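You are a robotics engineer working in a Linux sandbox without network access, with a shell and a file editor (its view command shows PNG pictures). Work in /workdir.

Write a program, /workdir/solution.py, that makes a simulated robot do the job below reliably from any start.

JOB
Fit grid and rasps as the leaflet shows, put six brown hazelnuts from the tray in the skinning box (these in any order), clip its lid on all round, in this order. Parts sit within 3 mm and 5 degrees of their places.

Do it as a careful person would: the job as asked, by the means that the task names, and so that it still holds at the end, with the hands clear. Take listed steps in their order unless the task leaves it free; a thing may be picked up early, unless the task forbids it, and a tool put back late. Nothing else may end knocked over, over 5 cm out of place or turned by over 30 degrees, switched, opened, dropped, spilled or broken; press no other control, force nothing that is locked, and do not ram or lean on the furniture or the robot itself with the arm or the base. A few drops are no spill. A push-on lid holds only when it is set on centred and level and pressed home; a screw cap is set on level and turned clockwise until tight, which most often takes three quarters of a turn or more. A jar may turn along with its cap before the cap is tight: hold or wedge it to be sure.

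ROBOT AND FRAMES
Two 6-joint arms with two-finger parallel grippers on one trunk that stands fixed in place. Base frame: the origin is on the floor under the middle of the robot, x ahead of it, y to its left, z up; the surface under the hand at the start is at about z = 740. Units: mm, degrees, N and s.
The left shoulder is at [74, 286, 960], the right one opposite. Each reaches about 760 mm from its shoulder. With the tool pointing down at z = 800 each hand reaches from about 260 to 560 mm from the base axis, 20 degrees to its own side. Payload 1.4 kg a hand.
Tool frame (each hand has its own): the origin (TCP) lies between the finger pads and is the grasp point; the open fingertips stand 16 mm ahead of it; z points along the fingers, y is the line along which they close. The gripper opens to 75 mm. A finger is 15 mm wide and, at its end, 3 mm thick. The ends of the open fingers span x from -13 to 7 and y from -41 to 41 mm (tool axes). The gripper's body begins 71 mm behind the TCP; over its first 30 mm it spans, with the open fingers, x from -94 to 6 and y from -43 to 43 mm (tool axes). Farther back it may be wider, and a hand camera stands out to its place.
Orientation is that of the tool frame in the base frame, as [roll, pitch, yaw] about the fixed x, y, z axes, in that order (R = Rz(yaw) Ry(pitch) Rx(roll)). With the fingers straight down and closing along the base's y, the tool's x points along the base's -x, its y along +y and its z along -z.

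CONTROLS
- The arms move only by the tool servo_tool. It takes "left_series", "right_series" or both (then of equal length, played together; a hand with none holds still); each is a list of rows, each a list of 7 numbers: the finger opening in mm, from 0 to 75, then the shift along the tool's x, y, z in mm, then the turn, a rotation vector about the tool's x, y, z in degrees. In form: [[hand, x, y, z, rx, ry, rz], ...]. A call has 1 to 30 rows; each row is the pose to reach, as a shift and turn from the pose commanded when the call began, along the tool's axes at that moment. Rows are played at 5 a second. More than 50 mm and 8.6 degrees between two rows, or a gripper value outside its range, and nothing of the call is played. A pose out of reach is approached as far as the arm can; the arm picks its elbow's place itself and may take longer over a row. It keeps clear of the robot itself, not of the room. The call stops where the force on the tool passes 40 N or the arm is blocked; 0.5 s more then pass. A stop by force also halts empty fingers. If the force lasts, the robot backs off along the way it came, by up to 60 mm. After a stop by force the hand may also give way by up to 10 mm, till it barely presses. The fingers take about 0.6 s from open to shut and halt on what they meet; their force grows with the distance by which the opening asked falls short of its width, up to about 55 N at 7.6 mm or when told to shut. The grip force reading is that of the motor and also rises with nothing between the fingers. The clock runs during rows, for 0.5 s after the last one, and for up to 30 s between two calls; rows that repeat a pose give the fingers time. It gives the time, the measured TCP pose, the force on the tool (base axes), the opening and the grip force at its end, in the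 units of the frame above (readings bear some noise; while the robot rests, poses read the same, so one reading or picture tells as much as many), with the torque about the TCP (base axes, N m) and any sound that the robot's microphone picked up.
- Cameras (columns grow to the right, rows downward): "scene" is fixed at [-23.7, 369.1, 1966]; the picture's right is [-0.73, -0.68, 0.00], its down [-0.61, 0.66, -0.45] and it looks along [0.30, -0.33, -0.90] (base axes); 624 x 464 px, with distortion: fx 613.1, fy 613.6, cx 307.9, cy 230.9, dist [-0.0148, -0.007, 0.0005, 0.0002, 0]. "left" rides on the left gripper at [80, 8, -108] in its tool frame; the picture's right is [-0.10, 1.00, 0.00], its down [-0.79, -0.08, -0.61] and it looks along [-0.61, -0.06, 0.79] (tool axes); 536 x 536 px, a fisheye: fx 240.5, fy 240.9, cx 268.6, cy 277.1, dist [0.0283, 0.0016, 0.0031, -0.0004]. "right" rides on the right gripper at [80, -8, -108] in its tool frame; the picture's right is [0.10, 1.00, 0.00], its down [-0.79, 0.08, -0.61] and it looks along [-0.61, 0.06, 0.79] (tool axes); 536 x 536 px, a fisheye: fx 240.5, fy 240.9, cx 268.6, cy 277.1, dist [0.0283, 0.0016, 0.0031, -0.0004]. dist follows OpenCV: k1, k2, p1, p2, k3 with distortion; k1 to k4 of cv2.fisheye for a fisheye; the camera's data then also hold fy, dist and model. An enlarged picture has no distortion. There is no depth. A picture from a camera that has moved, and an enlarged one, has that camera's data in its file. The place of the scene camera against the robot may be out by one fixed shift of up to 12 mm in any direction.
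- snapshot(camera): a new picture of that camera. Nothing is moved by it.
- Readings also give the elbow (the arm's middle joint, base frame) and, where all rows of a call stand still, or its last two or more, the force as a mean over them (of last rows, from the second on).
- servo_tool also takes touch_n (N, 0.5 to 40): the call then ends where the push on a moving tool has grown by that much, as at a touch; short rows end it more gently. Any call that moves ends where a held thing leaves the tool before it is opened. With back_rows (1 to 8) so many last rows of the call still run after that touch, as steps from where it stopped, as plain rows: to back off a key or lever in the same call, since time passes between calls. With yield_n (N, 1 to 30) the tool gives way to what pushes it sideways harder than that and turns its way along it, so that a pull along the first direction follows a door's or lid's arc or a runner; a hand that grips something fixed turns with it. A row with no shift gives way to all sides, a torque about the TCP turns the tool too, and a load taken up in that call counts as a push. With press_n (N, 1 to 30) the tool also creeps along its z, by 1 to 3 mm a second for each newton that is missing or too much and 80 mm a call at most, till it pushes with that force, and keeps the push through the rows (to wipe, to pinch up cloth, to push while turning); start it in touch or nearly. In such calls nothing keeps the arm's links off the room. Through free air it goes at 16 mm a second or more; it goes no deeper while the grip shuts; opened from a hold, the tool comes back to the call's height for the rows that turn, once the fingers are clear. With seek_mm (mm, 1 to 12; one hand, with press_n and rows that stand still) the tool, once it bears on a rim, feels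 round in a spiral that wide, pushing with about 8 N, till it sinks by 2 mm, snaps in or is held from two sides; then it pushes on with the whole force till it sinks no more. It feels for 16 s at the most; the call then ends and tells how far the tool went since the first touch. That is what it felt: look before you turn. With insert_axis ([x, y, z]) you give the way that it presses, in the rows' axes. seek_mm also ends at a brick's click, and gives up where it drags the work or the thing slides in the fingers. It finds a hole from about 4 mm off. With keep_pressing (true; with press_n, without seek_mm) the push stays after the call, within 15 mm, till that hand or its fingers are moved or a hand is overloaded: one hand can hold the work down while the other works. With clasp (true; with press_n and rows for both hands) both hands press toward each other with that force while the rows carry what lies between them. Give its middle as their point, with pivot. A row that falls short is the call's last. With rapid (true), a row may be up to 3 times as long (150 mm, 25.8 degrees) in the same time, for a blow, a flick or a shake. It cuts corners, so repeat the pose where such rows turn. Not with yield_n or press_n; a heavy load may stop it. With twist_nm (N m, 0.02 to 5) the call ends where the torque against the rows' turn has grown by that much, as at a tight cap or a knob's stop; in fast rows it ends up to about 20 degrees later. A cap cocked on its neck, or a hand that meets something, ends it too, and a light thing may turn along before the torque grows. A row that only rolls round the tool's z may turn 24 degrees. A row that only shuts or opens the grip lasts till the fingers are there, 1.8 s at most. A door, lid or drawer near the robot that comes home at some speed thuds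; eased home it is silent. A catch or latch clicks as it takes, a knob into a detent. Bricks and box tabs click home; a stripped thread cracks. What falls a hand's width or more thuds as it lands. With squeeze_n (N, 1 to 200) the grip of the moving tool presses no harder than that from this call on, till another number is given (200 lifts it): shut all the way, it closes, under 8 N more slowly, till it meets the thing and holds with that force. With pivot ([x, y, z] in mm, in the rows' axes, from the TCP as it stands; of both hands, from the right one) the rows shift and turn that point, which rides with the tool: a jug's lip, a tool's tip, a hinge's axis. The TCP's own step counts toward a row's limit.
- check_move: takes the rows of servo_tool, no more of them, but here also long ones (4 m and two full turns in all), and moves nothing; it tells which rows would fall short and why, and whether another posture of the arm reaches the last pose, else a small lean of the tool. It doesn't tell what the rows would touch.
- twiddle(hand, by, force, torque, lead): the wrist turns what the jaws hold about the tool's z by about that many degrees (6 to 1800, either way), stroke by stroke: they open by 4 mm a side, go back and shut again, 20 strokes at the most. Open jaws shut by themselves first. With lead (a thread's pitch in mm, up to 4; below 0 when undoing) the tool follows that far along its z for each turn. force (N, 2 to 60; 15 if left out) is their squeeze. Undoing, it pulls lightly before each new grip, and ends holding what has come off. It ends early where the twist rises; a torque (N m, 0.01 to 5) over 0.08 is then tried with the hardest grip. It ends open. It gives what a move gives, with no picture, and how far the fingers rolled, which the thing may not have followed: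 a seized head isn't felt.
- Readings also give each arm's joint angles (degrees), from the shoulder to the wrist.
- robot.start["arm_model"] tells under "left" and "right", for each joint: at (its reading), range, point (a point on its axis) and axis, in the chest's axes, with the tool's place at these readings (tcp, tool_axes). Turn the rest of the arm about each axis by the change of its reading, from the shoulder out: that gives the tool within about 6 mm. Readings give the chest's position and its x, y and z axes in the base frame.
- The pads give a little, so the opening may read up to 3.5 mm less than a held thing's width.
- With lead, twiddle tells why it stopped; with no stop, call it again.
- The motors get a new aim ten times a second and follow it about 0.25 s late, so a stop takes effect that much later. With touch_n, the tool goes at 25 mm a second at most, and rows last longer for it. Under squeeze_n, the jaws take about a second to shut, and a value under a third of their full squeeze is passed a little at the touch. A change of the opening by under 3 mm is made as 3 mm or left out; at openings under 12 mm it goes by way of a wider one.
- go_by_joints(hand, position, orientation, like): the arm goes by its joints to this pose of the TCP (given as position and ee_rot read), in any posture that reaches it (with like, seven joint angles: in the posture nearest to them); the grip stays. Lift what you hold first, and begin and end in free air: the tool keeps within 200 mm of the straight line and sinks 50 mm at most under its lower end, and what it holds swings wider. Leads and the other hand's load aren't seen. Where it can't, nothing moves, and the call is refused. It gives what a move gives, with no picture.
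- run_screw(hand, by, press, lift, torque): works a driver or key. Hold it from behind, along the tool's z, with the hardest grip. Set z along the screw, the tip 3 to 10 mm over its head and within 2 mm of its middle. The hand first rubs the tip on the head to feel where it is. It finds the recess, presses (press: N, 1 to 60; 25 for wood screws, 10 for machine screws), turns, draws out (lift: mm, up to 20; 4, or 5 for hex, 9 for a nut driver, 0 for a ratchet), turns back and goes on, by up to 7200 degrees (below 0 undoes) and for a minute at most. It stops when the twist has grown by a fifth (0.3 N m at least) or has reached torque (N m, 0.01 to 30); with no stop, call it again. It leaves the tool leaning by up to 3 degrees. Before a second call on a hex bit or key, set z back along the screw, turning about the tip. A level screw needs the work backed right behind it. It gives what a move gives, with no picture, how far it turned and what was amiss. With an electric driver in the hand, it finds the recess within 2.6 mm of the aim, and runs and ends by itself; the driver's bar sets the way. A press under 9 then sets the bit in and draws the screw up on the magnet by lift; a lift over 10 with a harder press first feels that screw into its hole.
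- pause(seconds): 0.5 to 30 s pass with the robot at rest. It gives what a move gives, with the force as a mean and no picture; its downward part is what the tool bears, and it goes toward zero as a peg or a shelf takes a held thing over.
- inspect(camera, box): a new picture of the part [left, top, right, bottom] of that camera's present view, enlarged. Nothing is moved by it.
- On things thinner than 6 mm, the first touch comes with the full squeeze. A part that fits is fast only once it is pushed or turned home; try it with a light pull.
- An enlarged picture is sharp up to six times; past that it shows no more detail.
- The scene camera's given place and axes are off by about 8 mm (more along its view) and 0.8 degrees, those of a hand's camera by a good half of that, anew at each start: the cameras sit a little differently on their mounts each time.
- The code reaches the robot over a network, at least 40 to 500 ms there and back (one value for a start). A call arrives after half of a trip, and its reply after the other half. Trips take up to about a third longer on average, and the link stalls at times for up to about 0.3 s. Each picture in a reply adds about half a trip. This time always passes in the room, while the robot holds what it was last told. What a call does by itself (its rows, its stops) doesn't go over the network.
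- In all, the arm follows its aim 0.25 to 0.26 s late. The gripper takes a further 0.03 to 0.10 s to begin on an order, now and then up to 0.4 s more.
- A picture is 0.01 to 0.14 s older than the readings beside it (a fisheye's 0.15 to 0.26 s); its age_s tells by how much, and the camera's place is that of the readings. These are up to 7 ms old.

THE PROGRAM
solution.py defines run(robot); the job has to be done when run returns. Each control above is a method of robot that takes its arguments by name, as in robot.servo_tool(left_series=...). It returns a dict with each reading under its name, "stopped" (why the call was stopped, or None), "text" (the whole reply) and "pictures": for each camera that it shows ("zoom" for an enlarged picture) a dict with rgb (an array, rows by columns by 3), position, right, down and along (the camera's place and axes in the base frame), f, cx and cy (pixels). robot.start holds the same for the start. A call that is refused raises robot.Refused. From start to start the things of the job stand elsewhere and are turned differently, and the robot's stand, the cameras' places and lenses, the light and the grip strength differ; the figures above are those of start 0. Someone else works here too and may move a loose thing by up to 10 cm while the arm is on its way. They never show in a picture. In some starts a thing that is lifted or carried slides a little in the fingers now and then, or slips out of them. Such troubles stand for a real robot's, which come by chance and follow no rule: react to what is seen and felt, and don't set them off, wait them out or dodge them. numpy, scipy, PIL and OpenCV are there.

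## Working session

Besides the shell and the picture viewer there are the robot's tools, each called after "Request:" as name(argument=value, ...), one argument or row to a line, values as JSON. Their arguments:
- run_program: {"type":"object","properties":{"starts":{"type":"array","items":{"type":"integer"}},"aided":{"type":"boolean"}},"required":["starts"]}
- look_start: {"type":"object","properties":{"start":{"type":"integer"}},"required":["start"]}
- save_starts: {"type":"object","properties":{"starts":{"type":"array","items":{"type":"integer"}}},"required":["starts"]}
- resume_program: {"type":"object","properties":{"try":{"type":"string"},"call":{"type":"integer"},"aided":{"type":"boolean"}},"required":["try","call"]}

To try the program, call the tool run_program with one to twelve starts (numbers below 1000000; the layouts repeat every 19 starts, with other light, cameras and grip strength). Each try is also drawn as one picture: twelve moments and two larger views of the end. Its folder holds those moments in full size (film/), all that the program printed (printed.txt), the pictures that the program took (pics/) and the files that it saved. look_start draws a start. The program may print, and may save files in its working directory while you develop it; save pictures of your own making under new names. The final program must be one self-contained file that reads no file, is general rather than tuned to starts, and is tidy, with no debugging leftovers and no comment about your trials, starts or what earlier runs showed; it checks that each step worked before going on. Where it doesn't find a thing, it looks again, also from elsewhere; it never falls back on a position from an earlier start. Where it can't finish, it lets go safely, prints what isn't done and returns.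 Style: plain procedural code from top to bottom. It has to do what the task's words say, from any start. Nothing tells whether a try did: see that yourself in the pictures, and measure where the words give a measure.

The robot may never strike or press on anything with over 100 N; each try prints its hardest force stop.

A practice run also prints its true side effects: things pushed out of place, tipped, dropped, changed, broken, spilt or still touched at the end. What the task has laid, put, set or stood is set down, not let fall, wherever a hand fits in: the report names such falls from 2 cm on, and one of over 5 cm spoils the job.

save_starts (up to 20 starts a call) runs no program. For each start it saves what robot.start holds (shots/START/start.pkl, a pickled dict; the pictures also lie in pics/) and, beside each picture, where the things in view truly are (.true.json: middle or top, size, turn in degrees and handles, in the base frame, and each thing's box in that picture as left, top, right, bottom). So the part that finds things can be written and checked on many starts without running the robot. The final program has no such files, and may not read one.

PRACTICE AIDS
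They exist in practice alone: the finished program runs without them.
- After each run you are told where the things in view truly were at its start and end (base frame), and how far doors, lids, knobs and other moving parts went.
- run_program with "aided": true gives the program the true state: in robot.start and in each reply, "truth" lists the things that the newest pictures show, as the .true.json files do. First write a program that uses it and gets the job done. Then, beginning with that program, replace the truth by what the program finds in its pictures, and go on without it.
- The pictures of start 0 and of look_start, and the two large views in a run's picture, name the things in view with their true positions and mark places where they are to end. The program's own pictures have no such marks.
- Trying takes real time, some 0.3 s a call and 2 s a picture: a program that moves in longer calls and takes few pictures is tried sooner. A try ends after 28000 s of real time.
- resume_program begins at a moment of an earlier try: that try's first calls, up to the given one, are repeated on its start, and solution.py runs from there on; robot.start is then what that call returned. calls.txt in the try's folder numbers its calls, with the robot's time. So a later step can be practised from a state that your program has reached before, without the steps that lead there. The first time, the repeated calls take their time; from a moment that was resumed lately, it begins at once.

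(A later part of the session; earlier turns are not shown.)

```bash
cd /workdir && ls && wc -l src/*.py dev/*.py && cat build.py && cat src/a_geom.py src/b_models.py
```

```text
build.py
dev
mont.py
pics
runs
shots
show.py
solution.py
src
start0
v
   86 src/a_geom.py
   98 src/b_models.py
  157 src/c_vision.py
  163 src/d_arm.py
  103 src/e_room.py
  140 src/f_move.py
   87 src/g_look.py
  354 src/i_steps.py
   95 dev/base.py
   20 dev/e1.py
   29 dev/e2.py
   26 dev/e3.py
   51 dev/fake.py
   61 dev/fing.py
  131 dev/hooks.py
   19 dev/k.py
    7 dev/k2.py
   14 dev/leaf.py
   55 dev/shape.py
   33 dev/t1.py
   29 dev/t2.py
   56 dev/t3.py
   47 dev/t4.py
   33 dev/tomo.py
   45 dev/util.py
  121 dev/x1.py
   51 dev/x2.py
 2111 total
import sys,glob,base64,zlib
# usage: build.py [dev script|-] [checkpoint]
out=''.join(open(f).read() for f in sorted(glob.glob('/workdir/src/*.py')))
if len(sys.argv)>1:
    out+=open('/workdir/dev/hooks.py').read()
    if len(sys.argv)>2:
        out+='\nimport base64,zlib\nCK=pickle.loads(zlib.decompress(base64.b64decode(%r)))\n'%base64.b64encode(zlib.compress(open(sys.argv[2],'rb').read()))
    if sys.argv[1]!='-': out+=''.join(open('/workdir/dev/'+f+'.py').read() for f in sys.argv[1].split('+'))
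open('/workdir/solution.py','w').write(out);compile(out,'solution.py','exec')
import itertools

import cv2
import numpy as np
from scipy.spatial import ConvexHull
from scipy.spatial.transform import Rotation

TABLE = 740.0
SIDE = {"left": 1.0, "right": -1.0}
OTHER = {"left": "right", "right": "left"}
DOWN = np.diag([-1.0, 1.0, -1.0, 1.0])
UP = np.array([0.0, 0.0, 1.0])
X, Y, Z = 0, 1, 2
inv = np.linalg.inv
norm = np.linalg.norm

state = {}   # the robot, and the estimate of all errors with its covariance
arms = {}    # for each hand: its readings, its command and its camera
things = {}  # for each thing: its pose and what carries it


# ------------------------------------------------------------------ poses (mm and degrees)

def shift(x=0.0, y=0.0, z=0.0):
    place = np.stack(np.broadcast_arrays(x, y, z), -1)
    T = np.tile(np.eye(4), place.shape[:-1] + (1, 1))
    T[..., :3, 3] = place
    return T


def spin(axis, angle):
    T = np.tile(np.eye(4), np.shape(angle) + (1, 1))
    i, j = (axis + 1) % 3, (axis + 2) % 3
    T[..., i, i] = T[..., j, j] = cos(angle)
    T[..., j, i], T[..., i, j] = sin(angle), -sin(angle)
    return T


def step_pose(step):
    """Pose of six numbers: a shift and a rotation vector."""
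    step = np.array(step, float)
    T = shift(*step.T[:3])
    T[..., :3, :3] = Rotation.from_rotvec(step[..., 3:], degrees=True).as_matrix()
    return T


def step_of(T):
    return np.concatenate([T[..., :3, 3], Rotation.from_matrix(T[..., :3, :3]).as_rotvec(degrees=True)], -1)


def apply(T, points):
    return np.asarray(points, float) @ np.swapaxes(T[..., :3, :3], -1, -2) + (
        T[:3, 3] if T.ndim == 2 else T[..., None, :3, 3])


def sin(angle):
    return np.sin(np.radians(angle))


def cos(angle):
    return np.cos(np.radians(angle))


def angle_of(x, y):
    return np.degrees(np.arctan2(y, x))


def yaw_of(T):
    return angle_of(T[..., 1, 1], -T[..., 0, 1])


def tilt_of(T):
    return np.degrees(np.arccos(np.clip(T[..., 2, 2], -1, 1)))


def wrap(angle, period=360.0):
    return (angle + period / 2) % period - period / 2


def unit(v):
    return v / (norm(v, axis=-1, keepdims=True) + 1e-12)


def combinations(*values):
    """All combinations of the values, one flat array for each argument."""
    return [a.ravel() for a in np.meshgrid(*values, indexing="ij")]

# ------------------------------------------------------------------ shapes of the parts (mm)

def block(xs, ys, zs):
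    return np.array(list(itertools.product(xs, ys, zs)), float)


def ring(a, b, radius, z, n=4):
    """Corners of a rectangle with half sides a and b and rounded corners, at height z."""
    return np.array([(sx * (a - radius + radius * np.cos(t)), sy * (b - radius + radius * np.sin(t)), z)
                     for sx in (1, -1) for sy in (1, -1) for t in np.linspace(0, np.pi / 2, n + 1)])


def faces_of(corners):
    return np.unique(ConvexHull(corners).equations.round(6), axis=0)


def make_model(colour, solids, lines=(), piece=10.0):
    """A shape made of convex solids, its edges cut into short pieces. Lines are edges seen through it."""
    rows = []
    edges = [(np.array(a, float), np.array(b, float), UP * 0, UP * 0) for a, b in lines]
    for corners in solids:
        hull = ConvexHull(corners)
        for i, k in itertools.product(range(len(hull.simplices)), range(3)):
            j = hull.neighbors[i, k]
            if j > i and hull.equations[i, :3] @ hull.equations[j, :3] < 0.9999:
                a, b = corners[np.delete(hull.simplices[i], k)]
                edges.append((a, b, hull.equations[i, :3], hull.equations[j, :3]))
    for a, b, first, second in edges:
        n = max(1, round(norm(b - a) / piece))
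        if norm(b - a) > 3:
            rows += [(a + (b - a) * (k + 0.5) / n, (b - a) / (2 * n), first, second) for k in range(n)]
    middle, half, first, second = np.array(rows).transpose(1, 0, 2)
    return dict(colour=colour, middle=middle, half=half, first=first, second=second, clear=bool(lines),
                solids=solids, faces=[faces_of(s) for s in solids], corners=np.vstack(solids))


def grid_model():
    bars = [block((-63, 63), (y - 1.5, y + 1.5), (10.5, 11.1)) for y in range(-49, 50, 7)]
    ties = [block((x - 2, x + 2), (-50.5, 50.5), (10.5, 11.1)) for x in (-61, -30.5, 0, 30.5, 61)]
    post = np.vstack([ring(6.6, 6.6, 6.6, 11.1, 3), ring(6.6, 6.6, 6.6, 46.8, 3), ring(5.6, 5.6, 5.6, 47.8, 3)])
    model = make_model("teal", bars + ties + [post], piece=14.0)
    return dict(model, rough=make_model("teal", [block((-63, 63), (-50.5, 50.5), (8, 11)), post]))


def rasp_model():
    plate = np.vstack([block((-2, 2), (-51, 51), (2.5, 56)), block((-2, 2), (-48.5, 48.5), (0,))])
    return make_model("orange", [plate, block((2, 22), (-2, 2), (30, 56))], piece=7.0)


def flap_corners(half_width):
    """A clip's outer face in its hinge's frame: x points away from the hinge, y along it."""
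    return np.vstack([block((-2.5, 17.1), (-half_width, half_width), (0.6, 1)),
                      block((26.2,), (12 - half_width, half_width - 12), (0.6, 1))])


HINGES = [(spin(Z, 90 * k) @ shift((92.5, 62.5)[k % 2], 0, 6), (28, 45)[k % 2]) for k in range(4)]


def lid_model(angles=(0, 0, 0, 0)):
    flaps = [apply(hinge @ spin(Y, angle), flap_corners(half)) for (hinge, half), angle in zip(HINGES, angles)]
    handle = np.vstack([ring(30, 7, 3, 10.2, 2), ring(30, 7, 3, 31, 2), ring(29.1, 6.1, 2.1, 33.1, 2),
                        ring(27, 4, 0.3, 34, 2)])
    return make_model("teal", flaps + [handle])


def mirrored(lines):
    return [(np.multiply(a, m), np.multiply(b, m)) for a, b in lines
            for m in ((1, 1, 1), (-1, 1, 1), (1, -1, 1), (-1, -1, 1))]


def box_model():
    lines = []
    for inset, z in ((2.0, 69.2), (1.7, 4.5)):
        lines += [((0, 55 - inset, z), (76, 55 - inset, z)), ((85 - inset, 0, z), (85 - inset, 46, z))]
    body = np.vstack([ring(85, 55, 7, 1.8, 3), ring(85, 55, 7, 69.8, 3)])
    lugs = [block((85 * s, 90.7 * s), (-20.8, 20.8), (60.7, 64.5)) for s in (1, -1)]
    lugs += [block((-33.8, 33.8), (55 * s, 60.7 * s), (60.7, 64.5)) for s in (1, -1)]
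    return make_model("milky", [body] + lugs, mirrored(lines))


FINGER = [[(5.5, 0, 16), (5.5, 2.9, 16), (-3.3, 2.9, 16), (-3.3, -0.2, 16)],
          [(6.5, 0, 12.2), (6.5, 3.5, 12.2), (-7, 3.5, 12.2), (-7, -0.15, 12.2)],
          [(6.5, 0.7, -10.7), (6.5, 7.6, -10.7), (-29.5, 7.6, -10.7), (-29.5, 0.7, -10.7)],
          [(6.5, 3, -60), (6.5, 27.8, -60), (-97, 27.8, -60), (-97, 3.5, -60)]]


def finger_sections(gap):
    """Four cross-sections of each finger, from the tip to the root, in the tool's frame."""
    return [(np.array(FINGER) + (0, gap / 2, 0)) * (1, side, 1) for side in (1, -1)]


def finger_solids(gap):
    return [np.vstack(part) for finger in finger_sections(gap) for part in (finger[:3], finger[2:])]


MODELS = dict(grid=grid_model(), rasp=rasp_model(), lid=lid_model(), box=box_model())
```

```bash
cd /workdir && cat src/c_vision.py src/d_arm.py
```

```text
# ------------------------------------------------------------------ fitting a shape to a picture

def project(picture, points):
    """Pixels of points given in the camera's frame."""
    x, y, z = np.moveaxis(np.asarray(points, float), -1, 0)
    if picture.get("model") == "fisheye":
        radius = np.hypot(x, y) + 1e-9
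        angle = np.arctan2(radius, z)
        scale = angle * np.polyval([*picture["dist"][::-1], 1], angle ** 2) / radius
    else:
        scale = 1 / np.maximum(z, 1e-3)
    return np.stack([x * scale * picture["f"] + picture["cx"],
                     y * scale * picture.get("fy", picture["f"]) + picture["cy"]], -1)


def in_picture(picture, pixels, margin=3):
    height, width = picture["rgb"].shape[:2]
    inside = np.all((pixels > margin) & (pixels < (width - 1 - margin, height - 1 - margin)), axis=-1)
    if picture.get("model") == "fisheye":
        inside &= norm(pixels - (picture["cx"], picture["cy"]), axis=-1) < 0.485 * width - margin
    return inside


def sample(image, pixels):
    flat = pixels.reshape(pixels.shape[0], -1, 2).astype(np.float32)
    values = cv2.remap(image, flat, None, cv2.INTER_LINEAR, borderMode=cv2.BORDER_REPLICATE)
    return values.reshape(pixels.shape[:-1] + image.shape[2:])


def ramp(value, low, high):
    return np.clip((value - low) / (high - low), 0, 1)


def likeness(rgb, colour):
    """How much each pixel has the given colour, from 0 to 1."""
    r, g, b = np.moveaxis(rgb.astype(np.float32) + 4, -1, 0)
    if colour == "teal":
        return ramp(np.minimum(g, b) / r, 1.15, 1.4)
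    if colour == "orange":
        return ramp(b / r, 0.46, 0.32) * ramp(g / r, 0.76, 0.66) * ramp(r, 50, 90)
    if colour == "dark":
        return ramp(np.maximum(r, b), 130, 90) * ramp(abs(r - b), 45, 25)
    return ramp(b / r, 0.45, 1.0)


def blocked(eye, points, solids, reach=1.0):
    """Whether the rays from the eye to the points (times reach) pass through one of the solids."""
    hit = np.zeros(len(points), bool)
    for faces in solids:
        rate = (points - eye) @ faces[:, :3].T
        at = -(faces[:, :3] @ eye + faces[:, 3]) / np.where(rate == 0, 1e-12, rate)
        enter = np.where(rate < 0, at, 0).max(1)
        leave = np.where(rate >= 0, at, reach).min(1)
        hit |= enter < np.minimum(leave, reach)
    return hit


def visible_edges(picture, model, T, screens=(), outline_only=False):
    """The pieces of edge that the camera sees of a model at pose T. Screens are solids in the camera's frame."""
    eye = inv(T)[:3, 3]
    middle, half, first, second = (model[key] for key in ("middle", "half", "first", "second"))
    ray = middle - eye
    facing = [(normal * ray).sum(1) < 0 for normal in (first, second)]
    out = unit(np.cross(half, ray))
    out[(out * (first + second)).sum(1) < 0] *= -1
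    outline = facing[0] != facing[1]
    inner = (facing[0] | facing[1]) & (outline | ((first * second).sum(1) < 0.5))
    for end in (-0.7, 0.7):
        at = middle + end * half
        outline[outline] = ~blocked(eye, (at + 0.8 * out)[outline], model["faces"], 9.0)
        if not outline_only and not model["clear"]:
            inner[inner] = ~blocked(eye, (at + 0.2 * (first + second))[inner], model["faces"])
    keep = outline if outline_only else outline | inner | ~first.any(1)
    keep = keep & in_picture(picture, project(picture, apply(T, middle)), 5)
    for end in (-1, 1):
        keep[keep] = ~blocked(np.zeros(3), apply(T, (middle + end * half)[keep]), screens)
    middle, half, out = middle[keep], half[keep], out[keep]
    pixel = project(picture, apply(T, middle))
    along = (project(picture, apply(T, middle + half)) - project(picture, apply(T, middle - half))) / 2
    across = unit(along[:, ::-1] * (1, -1))
    scale = ((project(picture, apply(T, middle + out)) - pixel) * across).sum(1)
    motion = np.moveaxis(project(picture, apply(T @ step_pose(0.01 * np.eye(6)), middle)) - pixel, 0, -1) * 100
    return dict(pixel=pixel, along=along, across=across * np.sign(scale)[:, None], scale=abs(scale),
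                motion=motion, outline=outline[keep], index=np.flatnonzero(keep))


def edge_candidates(picture, model, edges, reach):
    """For each piece, the offsets (pixels) and strengths of the four best steps in colour across it."""
    offsets = np.arange(-reach - 3, reach + 3.1, 0.5)
    spots = (edges["pixel"][:, None, None] + offsets[:, None, None] * edges["across"][:, None, None]
             + np.linspace(-0.7, 0.7, 9)[:, None] * edges["along"][:, None, None])
    profile = sample(picture["float"], spots).mean(2)
    slope = profile[:, 7:-3] + profile[:, 6:-4] - profile[:, 4:-6] - profile[:, 3:-7]
    strength = norm(slope, axis=2) / 3
    weight = strength / (strength + 4)
    like = likeness(profile, model["colour"])
    inside, outside = like[:, :-10], like[:, 10:]
    if model["clear"]:
        weight *= np.where(edges["outline"][:, None], 0.6 + 0.4 * ramp(inside - outside, 0, 0.1), 0.6)
    else:
        weight *= np.where(edges["outline"][:, None], 0.05 + 0.3 * inside + 0.65 * ramp(inside - outside, 0, 0.6),
                           0.5 * np.minimum(inside, outside))
    before, here, after = strength[:, :-2], strength[:, 1:-1], strength[:, 2:]
    weight = weight[:, 1:-1] * ((here > before) & (here >= after) & (here > 1.0))
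    place = offsets[6:-6] + 0.25 * (after - before) / np.maximum(2 * here - before - after, 1e-6)
    best = np.argsort(-weight, axis=1)[:, :4]
    return np.clip(np.take_along_axis(place, best, 1), -99, 99), np.take_along_axis(weight, best, 1)


def refine(picture, model, T, cover, screens=(), reaches=(4.0, 3.0, 2.0, 1.2, 1.2)):
    """Pulls a pose (model to camera) onto the picture's edges. Gives it, its covariance and the share found."""
    start, prior = T, inv(cover)
    for reach in reaches:
        edges = visible_edges(picture, model, T, screens)
        if len(edges["pixel"]) < 8:
            return dict(T=T, share=0.0, count=0)
        scale = np.median(edges["scale"])
        place, weight = edge_candidates(picture, model, edges, max(2, round(reach * scale)))
        J = np.einsum("nij,ni->nj", edges["motion"], edges["across"])
        step, gone = np.zeros(6), step_of(inv(start) @ T)
        for width in np.geomspace(max(0.6 * reach * scale, 1.0), max(0.25 * reach * scale, 0.8), 6):
            miss = place - (J @ step)[:, None]
            vote = weight * np.exp(-0.5 * (miss / width) ** 2)
            trust = vote.sum(1) / (vote.sum(1) + 0.15)
            pull = (vote * miss).sum(1) / (vote.sum(1) + 1e-9)
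            information = J.T @ (J * trust[:, None]) / width ** 2
            step += np.linalg.solve(information + prior, J.T @ (trust * pull) / width ** 2 - prior @ (gone + step))
        T = T @ step_pose(step)
    found = vote.max(1) > 0.12
    counted = edges["outline"] | model["clear"]
    cover = inv(information + np.eye(6) / 400)
    return dict(T=T, bias=cover @ prior @ (gone + step), cover=cover, count=int(found[counted].sum()),
                share=found[counted].sum() / max(counted.sum(), 12), edges=edges, found=found)


def search(picture, model, T, spread, screens=(), rounds=(12.0, 6.0, 3.0)):
    """Moves a pose within the spread (six columns of steps) till its outline encloses the model's colour."""
    random, model = np.random.default_rng(0), model.get("rough", model)
    like = picture.setdefault(model["colour"], likeness(cv2.blur(picture["rgb"], (3, 3)), model["colour"]))
    mean, cover, score = np.zeros(6), np.eye(6), -1.0
    for blur in rounds:
        here = mean
        edges = visible_edges(picture, model, T @ step_pose(spread @ here), screens, True)
        if len(edges["pixel"]) < 8:
            return T, -1.0
        size = max(1.0, blur * np.median(edges["scale"]) / 2)
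        soft = cv2.GaussianBlur(like, (0, 0), size * 0.8)
        for _ in range(4):
            tries = random.multivariate_normal(mean, cover, 400)
            spots = edges["pixel"] + np.einsum("nij,kj->kni", edges["motion"] @ spread, tries - here)
            gain = sample(soft, spots - size * edges["across"]) - sample(soft, spots + size * edges["across"])
            scores = gain.mean(1) - 0.003 * (tries ** 2).sum(1)
            best = tries[np.argsort(-scores)[:30]]
            mean, cover, score = best.mean(0), 0.7 * np.cov(best.T) + 0.3 * cover, scores.max()
    return T @ step_pose(spread @ mean), score



# ------------------------------------------------------------------ the arms and their errors

LOWEST = np.array([-120.0, -80.0, 24.0, -85.0, -85.0, -115.0])
HIGHEST = np.array([120.0, 110.0, 165.0, 85.0, 85.0, 115.0])
FOOT = {hand: shift(60, 300 * side, 960) for hand, side in SIDE.items()}
STIFFNESS = np.array([80.0, 80.0, 80.0, 10.0, 10.0, 10.0])  # N m per radian
WRIST_TO_TOOL = DOWN @ shift(44, 0, 166.3)

# Expected value and spread of each kind of error in an arm's readings.
ARM_ERRORS = dict(zero=([0] * 6, [1.2, 1.5, 1.5, 3, 3, 3]),
                  sag=([0, 0.03, 0.02, 0.5, 0.8, 0], [0.01, 0.08, 0.1, 0.3, 0.5, 0.01]),
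                  play=([0] * 6, [0.1, 0.08, 0.1, 0.2, 0.2, 0.25]),
                  foot=([0, 0, 0, 0, -0.6, 0], [7, 7, 7, 0.5, 0.5, 0.01]),
                  camera=([0] * 6, [4, 4, 4, 0.4, 0.4, 0.4]))
RASPS = ("first rasp", "second rasp")
UNKNOWNS = [*itertools.product(SIDE, ARM_ERRORS), "box", "grid", "lid", *RASPS, "rack", "tray", "nut"]
SLOT = {key: slice(6 * k, 6 * k + 6) for k, key in enumerate(UNKNOWNS)}


def links(q):
    """Frames of the elbow, the forearm's end, the wrist and the tool on the arm's foot."""
    q = np.moveaxis(np.asarray(q, float), -1, 0)
    elbow = spin(Z, q[0]) @ shift(20) @ spin(Y, q[1]) @ shift(z=264) @ spin(Y, q[2] - 90)
    forearm = elbow @ shift(245, 0, 60) @ spin(Y, q[3] - 90)
    wrist = forearm @ shift(z=-74) @ spin(X, q[4]) @ spin(Z, q[5])
    return elbow, forearm, wrist, wrist @ WRIST_TO_TOOL


def solve_joints(T):
    """Joint angles for tool poses on the arm's foot; out of reach, the elbow's angle lies beyond its range."""
    wrist = T @ inv(WRIST_TO_TOOL)
    swing = angle_of(wrist[..., 0, 3], wrist[..., 1, 3])
    W = shift(-20) @ spin(Z, -swing) @ wrist
    pitch = angle_of(W[..., 2, 2], W[..., 0, 2])
    roll = angle_of(np.hypot(W[..., 2, 2], W[..., 0, 2]), -W[..., 1, 2])
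    out, up = W[..., 0, 3] + 74 * sin(pitch), W[..., 2, 3] + 74 * cos(pitch)
    forearm = np.hypot(245, 60)
    bend = np.degrees(np.arccos(np.clip((out ** 2 + up ** 2 - 264 ** 2 - forearm ** 2) / (528 * forearm), -1, 1)))
    shoulder = angle_of(up, out) - angle_of(264 + forearm * cos(bend), forearm * sin(bend))
    elbow = bend + angle_of(245, 60)
    return np.stack([swing, shoulder, elbow, pitch + 180 - shoulder - elbow, roll,
                     angle_of(W[..., 1, 1], W[..., 1, 0])], -1)


def joint_errors(hand, q, errors):
    """How far the joints truly stand from their readings: zero error, play, and sag under the arm's weight."""
    upper, fore = q[..., 1], q[..., 1] + q[..., 2] - 90
    pitch = fore + q[..., 3] - 90
    wrist = 0.23 * cos(pitch) - (1.01 + 0.48 * cos(q[..., 4])) * sin(pitch)
    elbow = wrist + 4.65 * cos(fore) + 1.35 * sin(fore)
    load = np.stack([0 * upper, elbow + 7.7 * sin(upper), elbow, wrist, -0.48 * sin(q[..., 4]) * cos(pitch),
                     0 * upper], -1)
    return sum(errors[..., SLOT[hand, kind]] * factor for kind, factor in (("zero", 1), ("play", 1), ("sag", load)))


def foot_pose(hand, errors=None):
    return FOOT[hand] @ step_pose((state["errors"] if errors is None else errors)[..., SLOT[hand, "foot"]])


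def true_links(hand, q=None, errors=None):
    q = arms[hand]["q"] if q is None else np.asarray(q, float)
    errors = state["errors"] if errors is None else errors
    return [foot_pose(hand, errors) @ link for link in links(q + joint_errors(hand, q, errors))]


def tool_pose(hand, q=None, errors=None):
    return true_links(hand, q, errors)[-1]


def camera_mount(hand, errors=None):
    return arms[hand]["mount"] @ step_pose((state["errors"] if errors is None else errors)[..., SLOT[hand, "camera"]])


def camera_pose(hand, errors=None):
    return tool_pose(hand, errors=errors) @ camera_mount(hand, errors)


def joints_for(hand, T):
    """The readings at which the tool truly stands at these poses."""
    q = solve_joints(inv(foot_pose(hand)) @ T)
    return q - joint_errors(hand, q - joint_errors(hand, q, state["errors"]), state["errors"])


def pushing(hand, T, force):
    """The command with which the soft arm stands at pose T while its fingertips push with the force."""
    q = joints_for(hand, T)
    tips = apply(tool_pose(hand, q + 0.01 * np.eye(7, 6, -1)), [(0, 0, 14)])[:, 0]
    torque = np.degrees(tips[1:] - tips[0]) @ force / 10
    return q + np.degrees(torque / STIFFNESS)


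def joint_room(q):
    return np.minimum(q - LOWEST, HIGHEST - q).min(-1)


# ------------------------------------------------------------------ one Kalman filter for arms and things

def reset(key, spread, value=0.0):
    slot = SLOT[key]
    state["errors"][slot] = value
    state["cover"][slot, :] = state["cover"][:, slot] = 0
    state["cover"][slot, slot] = np.diag(np.square(spread))


def pose_of(name, errors=None):
    """Pose of a hand or a thing in the room."""
    errors = state["errors"] if errors is None else errors
    if name in SIDE:
        return tool_pose(name, errors=errors)
    T = things[name]["T"] @ step_pose(errors[..., SLOT[name]])
    return pose_of(things[name]["carrier"], errors) @ T if things[name]["carrier"] else T


def believe(name, T, spread, carrier=None):
    """Takes a thing to be at a pose, give or take the spread, and to move with its carrier from now on."""
    things.setdefault(name, {}).update(T=inv(pose_of(carrier)) @ T if carrier else T, carrier=carrier)
    reset(name, spread)


def loosen(name, spread, about=None):
    """Allows that a thing has moved by the spread, given along its own axes or those of another pose."""
    frame = np.eye(4) if about is None else inv(pose_of(name)) @ about
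    steps = step_of(frame @ step_pose(np.diag(spread)) @ inv(frame))
    state["cover"][SLOT[name], SLOT[name]] += steps.T @ steps


def forget_play(hand, kept):
    slot = SLOT[hand, "play"]
    state["errors"][slot] *= kept
    state["cover"][slot, :] *= kept
    state["cover"][:, slot] *= kept
    state["cover"][slot, slot] += (1 - kept ** 2) * np.diag(np.square(ARM_ERRORS["play"][1]))


def linearise(predict, errors, T=None):
    """The step from T to the predicted pose, and how it changes with each error."""
    poses = predict(errors + 0.01 * np.eye(len(errors) + 1, len(errors), -1))
    steps = step_of(inv(poses[0] if T is None else T) @ poses)
    return steps[0], (steps[1:] - steps[0]).T * 100


def uncertainty(predict):
    H = linearise(predict, state["errors"])[1]
    return H @ state["cover"] @ H.T


def absorb(predict, fit, limit=40.0):
    """Corrects the estimate by a fitted pose, unless the two disagree by more than chance allows."""
    noise = 2 * fit["cover"] + np.diag([0.2, 0.2, 0.35, 0.15, 0.15, 0.08]) ** 2
    errors = state["errors"]
    for _ in range(3):
        miss, H = linearise(predict, errors, fit["T"])
        news = fit["bias"] - miss + H @ (errors - state["errors"])
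        weight = inv(H @ state["cover"] @ H.T + noise)
        gain = state["cover"] @ H.T @ weight
        errors = state["errors"] + gain @ news
    fit["surprise"] = news @ weight @ news
    if fit["surprise"] < limit:
        cover = state["cover"] - gain @ H @ state["cover"]
        state.update(errors=errors, cover=(cover + cover.T) / 2)
    return fit["surprise"] < limit
```

```bash
cd /workdir && cat src/e_room.py src/f_move.py src/g_look.py
```

```text
# ------------------------------------------------------------------ room to move

def walls(a, b, thickness, height):
    return ([((s * (a - thickness), s * a), (-b, b), (0, height)) for s in (1, -1)]
            + [((-a, a), (s * (b - thickness), s * b), (0, height)) for s in (1, -1)])


BULK = dict(box=walls(85, 55, 3, 70) + [((-85, 85), (-55, 55), (0, 15))],
            grid=[((-63, 63), (-50.5, 50.5), (0, 11)), ((-6.5, 6.5), (-6.5, 6.5), (0, 48))],
            rasp=[((-2, 2), (-51, 51), (0, 56)), ((2, 22), (-2, 2), (30, 56))],
            lid=[((-90, 90), (-60, 60), (0, 10)), ((-119, 119), (-28, 28), (2, 8)), ((-45, 45), (-89, 89), (2, 8)),
                 ((-30, 30), (-7, 7), (10, 34))],
            rack=[((-55, 55), (-40, 40), (0, 38))],
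            tray=walls(90, 75, 14, 16),
            nut=[((-7, 7), (-7, 7), (0, 15))])
STAND = (np.eye(4), ((-300, 135), (-450, 450), (0, 895)))
FOREARM = ((0, 275), (-40, 40), (25, 95))
WRIST = ((-35, 105), (-40, 40), (-105, 30))
GRIPPER = [((-97, 7), (-45, 45), (-125, -62)), ((-72, -16), (-28, 28), (-195, -125)), ((0, 97), (-20, 20), (-130, -102))]


def kind_of(name):
    return name.split()[-1]


def spaced(first, last, spacing):
    return np.linspace(first, last, 2 + int(np.max(norm(np.subtract(last, first), axis=-1)) / spacing))


def skin(first, last, spacing):
    """Points on the four sides between two four-cornered cross-sections."""
    return np.vstack([spaced(section[k - 1], section[k], spacing)[1:]
                      for section in spaced(first, last, spacing) for k in range(4)])


def block_skin(xs, ys, zs, spacing):
    return skin(*(block((x,), ys, zs)[[0, 1, 3, 2]] for x in xs), spacing)


def hand_points(gap):
    parts = [block_skin(*sides, 20) for sides in GRIPPER]
    for finger in finger_sections(gap):
        parts += [skin(finger[0], finger[2], 5), skin(finger[2], finger[3], 9)]
    return np.vstack(parts)


def arm_blocks(hand, q=None):
    elbow, forearm, _, tool = true_links(hand, q)
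    slices = [np.linspace(finger[0], finger[3], 4)[k:k + 2].reshape(-1, 3)
              for finger in finger_sections(arms[hand]["gap"]) for k in range(3)]
    fingers = [np.c_[part.min(0), part.max(0)] for part in slices]
    return [(elbow, FOREARM), (forearm, WRIST)] + [(tool, sides) for sides in GRIPPER + fingers]


def thing_blocks(name, T=None):
    return [(pose_of(name) if T is None else T, sides) for sides in BULK[kind_of(name)]]


def obstacles(*without):
    """Blocks, each with its frame, that a hand must keep off: the stand, the table, the leaflet and the things."""
    return ([STAND, (shift(z=TABLE), ((-2000, 2000), (-2000, 2000), (-500, 0))),
             (state["leaflet"] @ spin(Y, 32), ((0, 200), (-600, 600), (-100, 340)))]
            + [part for name in things if name not in without for part in thing_blocks(name)])


def distance_to(points, blocks):
    """For each set of points, the least distance (up to 40 mm) to any of the blocks."""
    least = np.full(points.shape[:-2], 40.0)
    for T, sides in blocks:
        low, high = np.sort(sides).T
        beyond = abs(apply(inv(T @ shift(*(low + high) / 2)), points)) - (high - low) / 2
        least = np.minimum(least, np.maximum(np.maximum(beyond[..., 0], beyond[..., 1]), beyond[..., 2]).min(-1))
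    return least


def thing_points(name):
    return np.vstack([block_skin(*sides, 12) for sides in BULK[kind_of(name)]])


def held_by(hand):
    return [name for name in things if things[name]["carrier"] == hand]


def clearance(hand, q, gap, blocks, load=()):
    points = np.vstack([hand_points(gap)] + [apply(inv(tool_pose(hand)) @ pose_of(name), thing_points(name))
                                             for name in load])
    _, forearm, _, tool = true_links(hand, q)
    return distance_to(np.concatenate([apply(tool, points), apply(forearm, block_skin(*WRIST, 40))], -2), blocks)


def awkwardness(hand, poses, gap, blocks, cost=0.0, most=400):
    """Adds to each pose's cost for nearness to joint limits and to obstacles; infinite where it can't be taken."""
    q = joints_for(hand, poses)
    room = joint_room(q)
    cost = cost + np.where(room > 0, 20 / (abs(room) + 4), np.inf) + (q[:, 4] / 50) ** 2
    best = np.argsort(cost)[:min(most, np.isfinite(cost).sum())]
    total = np.full(len(poses), np.inf)
    if len(best):
        free = clearance(hand, q[best], gap, blocks)
        total[best] = cost[best] + np.where(free > 1.5, 12 / np.maximum(free, 1.5), np.inf)
    return total


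# ------------------------------------------------------------------ moving

def require(condition, complaint):
    if not condition:
        raise RuntimeError(complaint)


def take_readings(reply):
    for hand, arm in arms.items():
        roll, pitch, yaw = reply[hand + "_ee_rot"]
        read = shift(*reply[hand + "_position"]) @ spin(Z, yaw) @ spin(Y, pitch) @ spin(X, roll)
        arm.update(read=read, q=solve_joints(inv(FOOT[hand]) @ read), gap=reply[hand + "_finger_gap"],
                   force=np.array(reply[hand + "_ft_force"]))


def picture_pose(picture):
    T = shift(*picture["position"])
    T[:3, :3] = Rotation.from_matrix(np.array([picture[axis] for axis in ("right", "down", "along")]).T).as_matrix()
    return T


def begin(robot):
    things.clear()
    arms.update(left={}, right={})
    state.clear()
    state.update(robot=robot, sounds=[], errors=np.zeros(6 * len(SLOT)), cover=np.eye(6 * len(SLOT)))
    take_readings(robot.start)
    for hand, arm in arms.items():
        lens = robot.start["pictures"][hand]
        arm.update(aim=arm["q"], trim=0.0, opening=min(arm["gap"], 75.0), lens=lens,
                   mount=inv(arm["read"]) @ picture_pose(lens))
        for kind, (value, spread) in ARM_ERRORS.items():
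            reset((hand, kind), spread, value)


def play(hand, path, openings=None, **options):
    """Plays rows of joint angles and rests at the last. Tells whether they were played to their end."""
    arm = arms[hand]
    openings = np.broadcast_to(arm["opening"] if openings is None else openings, len(path))
    rows = np.c_[openings, path][[*range(len(path)), -1]]
    for part in np.array_split(rows, 1 + len(rows) // 22):
        steps = step_of(inv(links(arm["aim"])[-1]) @ links(part[:, 1:])[-1])
        reply = state["robot"].servo_tool(**{hand + "_series": np.c_[part[:, 0], steps].tolist()}, **options)
        take_readings(reply)
        state["sounds"] += [line for line in reply["text"].splitlines() if line.startswith("heard")]
        forget_play(hand, 0.85 * np.exp(-abs(part[-1, 1:] - arm["aim"]).max() / 20))
        arm.update(aim=arm["q"] if reply["stopped"] else part[-1, 1:], opening=part[-1, 0])
        if reply["stopped"]:
            return False
    return True


def straight(start, end, pace):
    """Poses along a straight line, at most pace millimetres apart."""
    step = step_of(inv(start) @ end)
    rows = 1 + int(max(norm(step[:3]) / pace, norm(step[3:]) / min(7.5, pace / 2)))
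    return start @ step_pose(np.linspace(0, step, rows + 1)[1:])


def aimed_pose(hand):
    return tool_pose(hand, arms[hand]["aim"] - arms[hand]["trim"])


def lag(hand):
    return (tool_pose(hand) - aimed_pose(hand))[:3, 3]


def follow(hand, poses, **options):
    path = joints_for(hand, poses)
    require(joint_room(path).min() > -3, "a pose is out of the arm's reach")
    require(play(hand, path + arms[hand]["trim"], **options), "the arm was stopped")


def slide(hand, T, pace=12.0, **options):
    follow(hand, straight(aimed_pose(hand), T, pace), **options)


def settle(hand, T, tolerance=0.7):
    """Slides to a pose and trims the command till the joints' friction is made up for."""
    slide(hand, T)
    for _ in range(3):
        if norm(lag(hand) * (1, 1, 0.5)) > tolerance:
            q = joints_for(hand, T)
            arms[hand]["trim"] = np.clip(arms[hand]["trim"] + 0.9 * (q - arms[hand]["q"]), -1.2, 1.2)
            play(hand, [q + arms[hand]["trim"]])


def move_off(hand, T, pace=8.0):
    """Slides from where the tool really stands to a pose, which ends any push."""
    arms[hand]["trim"] = 0.0
    follow(hand, np.vstack([straight(aimed_pose(hand), tool_pose(hand), 15), straight(tool_pose(hand), T, pace)]))


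def press_down(hand, T, force):
    arms[hand]["trim"] = 0.0
    return play(hand, np.linspace(arms[hand]["aim"], pushing(hand, T, -force * UP), 6)[1:])


def set_fingers(hand, opening, **options):
    play(hand, [arms[hand]["aim"]] * 2, opening, **options)


def joint_path(corners):
    """Rows along straight lines in joint space, each within the limits of a row."""
    path = []
    for start, end in zip(corners, corners[1:]):
        tool = links(np.linspace(start, end, 31))[-1]
        steps = step_of(inv(tool[:-1]) @ tool[1:]) * 30
        rows = 1 + int(max(norm(steps[:, :3], axis=1).max() / 28, norm(steps[:, 3:], axis=1).max() / 7.5))
        path += list(np.linspace(start, end, rows + 1)[1:])


def travel(hand, T):
    """Takes a hand, with what it holds, to a pose by the lowest way that keeps clear of everything."""
    start, end, load = arms[hand]["aim"], joints_for(hand, T), held_by(hand)
    require(joint_room(end) > -3, "a pose is out of the arm's reach")
    blocks, gap = obstacles(*load) + arm_blocks(OTHER[hand]), max(arms[hand]["gap"], arms[hand]["opening"])
    ends = clearance(hand, [start, end], gap, blocks, load)
    random = np.random.default_rng(0)
    for size in np.linspace(0, 1, 60):
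        detours = size * (random.uniform(0, 1, (2, 1)) * (0, -70, 25, 20, 0, 0) + random.normal(0, 10, (2, 6)))
        corners = np.clip(np.linspace(start, end, 9)[[1, 7]] + detours, LOWEST - 3, HIGHEST + 3)
        path = joint_path([start, *corners, end] if size else [start, end])
        fine = np.vstack([(np.vstack([start, path[:-1]]) + path) / 2, path])
        away = norm(links(fine)[-1][:, None, :3, 3] - links([start, end])[-1][:, :3, 3], axis=2)
        if np.all(clearance(hand, fine, gap, blocks, load) > np.minimum(18, (ends - 3 + away / 8).min(1))):
            arms[hand]["trim"] = 0.0
            require(play(hand, path), "the arm was stopped on its way")
            return
    raise RuntimeError("no free way was found for the arm")


def park(hand):
    side = SIDE[hand]
    T = tool_pose(hand, (40 * side, 0, 105, 65, 0, 0))
    if norm(step_of(inv(T) @ aimed_pose(hand))) > 20:
        travel(hand, T)


# ------------------------------------------------------------------ looking

def take_picture(hand, points=None, margin=12):
    """A picture from a hand's camera, enlarged round the given points of the room where that gains detail."""
    lens, picture = arms[hand]["lens"], None
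    if points is not None:
        pixels = project(lens, apply(inv(camera_pose(hand)), points))
        centre = np.array([lens["cx"], lens["cy"]])
        low, high = np.clip([pixels.min(0) - margin, pixels.max(0) + margin], centre - 200, centre + 200)
        half = max((high - low).max() / 2, 40)
        middle = np.clip((low + high) / 2, centre - 200 + half, centre + 200 - half)
        if half < 160:
            box = [int(v) for v in (*(middle - half), *(middle + half))]
            picture = state["robot"].inspect(camera=hand, box=box)["pictures"]["zoom"]
    picture = picture or state["robot"].snapshot(camera=hand)["pictures"][hand]
    return dict(picture, hand=hand, float=picture["rgb"].astype(np.float32))


def model_of(name):
    return things[name].get("model", MODELS[kind_of(name)])


def screens_for(hand, name=None):
    """The solids, in a camera's frame, that may hide a thing: the two grippers and the other parts."""
    placed = []
    for owner in SIDE:
        body = [block((-100, 8), (-62, 62), (-200, -58))]
        placed += [(tool_pose(owner), solid) for solid in finger_solids(arms[owner]["gap"]) + body]
    for other in things:
        if other != name and kind_of(other) in ("grid", "rasp", "rack", "lid"):
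            placed += [(pose_of(other), block(*sides)) for sides in BULK[kind_of(other)]]
    camera = inv(camera_pose(hand))
    return [faces_of(apply(camera @ T, solid)) for T, solid in placed]


def measure(picture, name):
    """Fits a thing to a picture near where it is expected, and corrects the estimate. Tells whether it was there."""
    def predict(errors):
        return inv(camera_pose(picture["hand"], errors)) @ pose_of(name, errors)

    model, screens = model_of(name), screens_for(picture["hand"], name)
    cover = uncertainty(predict) + np.diag([0.7, 0.7, 0.7, 0.3, 0.3, 0.3]) ** 2
    guesses = [predict(state["errors"])]
    if np.trace(cover) > 8:
        guesses.append(search(picture, model, guesses[0], np.linalg.cholesky(cover), screens)[0])
    reaches = (2.5, 2, 1.2, 1.2) if name == "grid" else (4, 3, 2, 1.2, 1.2)
    fit = max((refine(picture, model, T, cover, screens, reaches) for T in guesses), key=lambda fit: fit["share"])
    return fit["share"] > 0.62 and absorb(predict, fit)


def picture_of(hand, *names):
    return take_picture(hand, np.vstack([apply(pose_of(name), model_of(name)["corners"]) for name in names]))


def track(picture, name):
    """Measures a thing that may have been nudged along the table, alone or with the box."""
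    mover = "box" if things[name]["carrier"] == "box" else name
    for spread in (0.4, 4.0):
        before = state["cover"].copy()
        loosen(mover, spread * np.array([1, 1, 0, 0, 0, 0.6]), shift(*pose_of(mover)[:3, 3]))
        if measure(picture, name):
            return True
        state["cover"] = before
    return False


def find_again(hand, *names):
    """Measures things in one new picture. Tells whether the first of them was there."""
    picture = picture_of(hand, *names)
    return [track(picture, name) for name in names][0]


def find_camera(hand):
    """Measures where the camera sits on its mount, from a picture of the fingertips."""
    def predict(errors):
        return inv(camera_mount(hand, errors))

    picture = take_picture(hand, apply(tool_pose(hand), block((-30, 7), (-48, 48), (-25, 16))))
    model = make_model("dark", finger_solids(arms[hand]["gap"]), piece=4.0)
    T = predict(state["errors"])
    screens = [faces_of(apply(T, block((-100, 8), (-70, 70), (-130, -22))))]
    cover = uncertainty(predict) + np.diag([0.5, 0.5, 0.5, 0.05, 0.05, 0.05]) ** 2
    T = search(picture, model, T, np.linalg.cholesky(cover), screens, (5, 2.5))[0]
    fit = refine(picture, model, T, cover, screens, (2, 1.2, 0.8, 0.8))
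    return fit["share"] > 0.75 and absorb(predict, fit)
```

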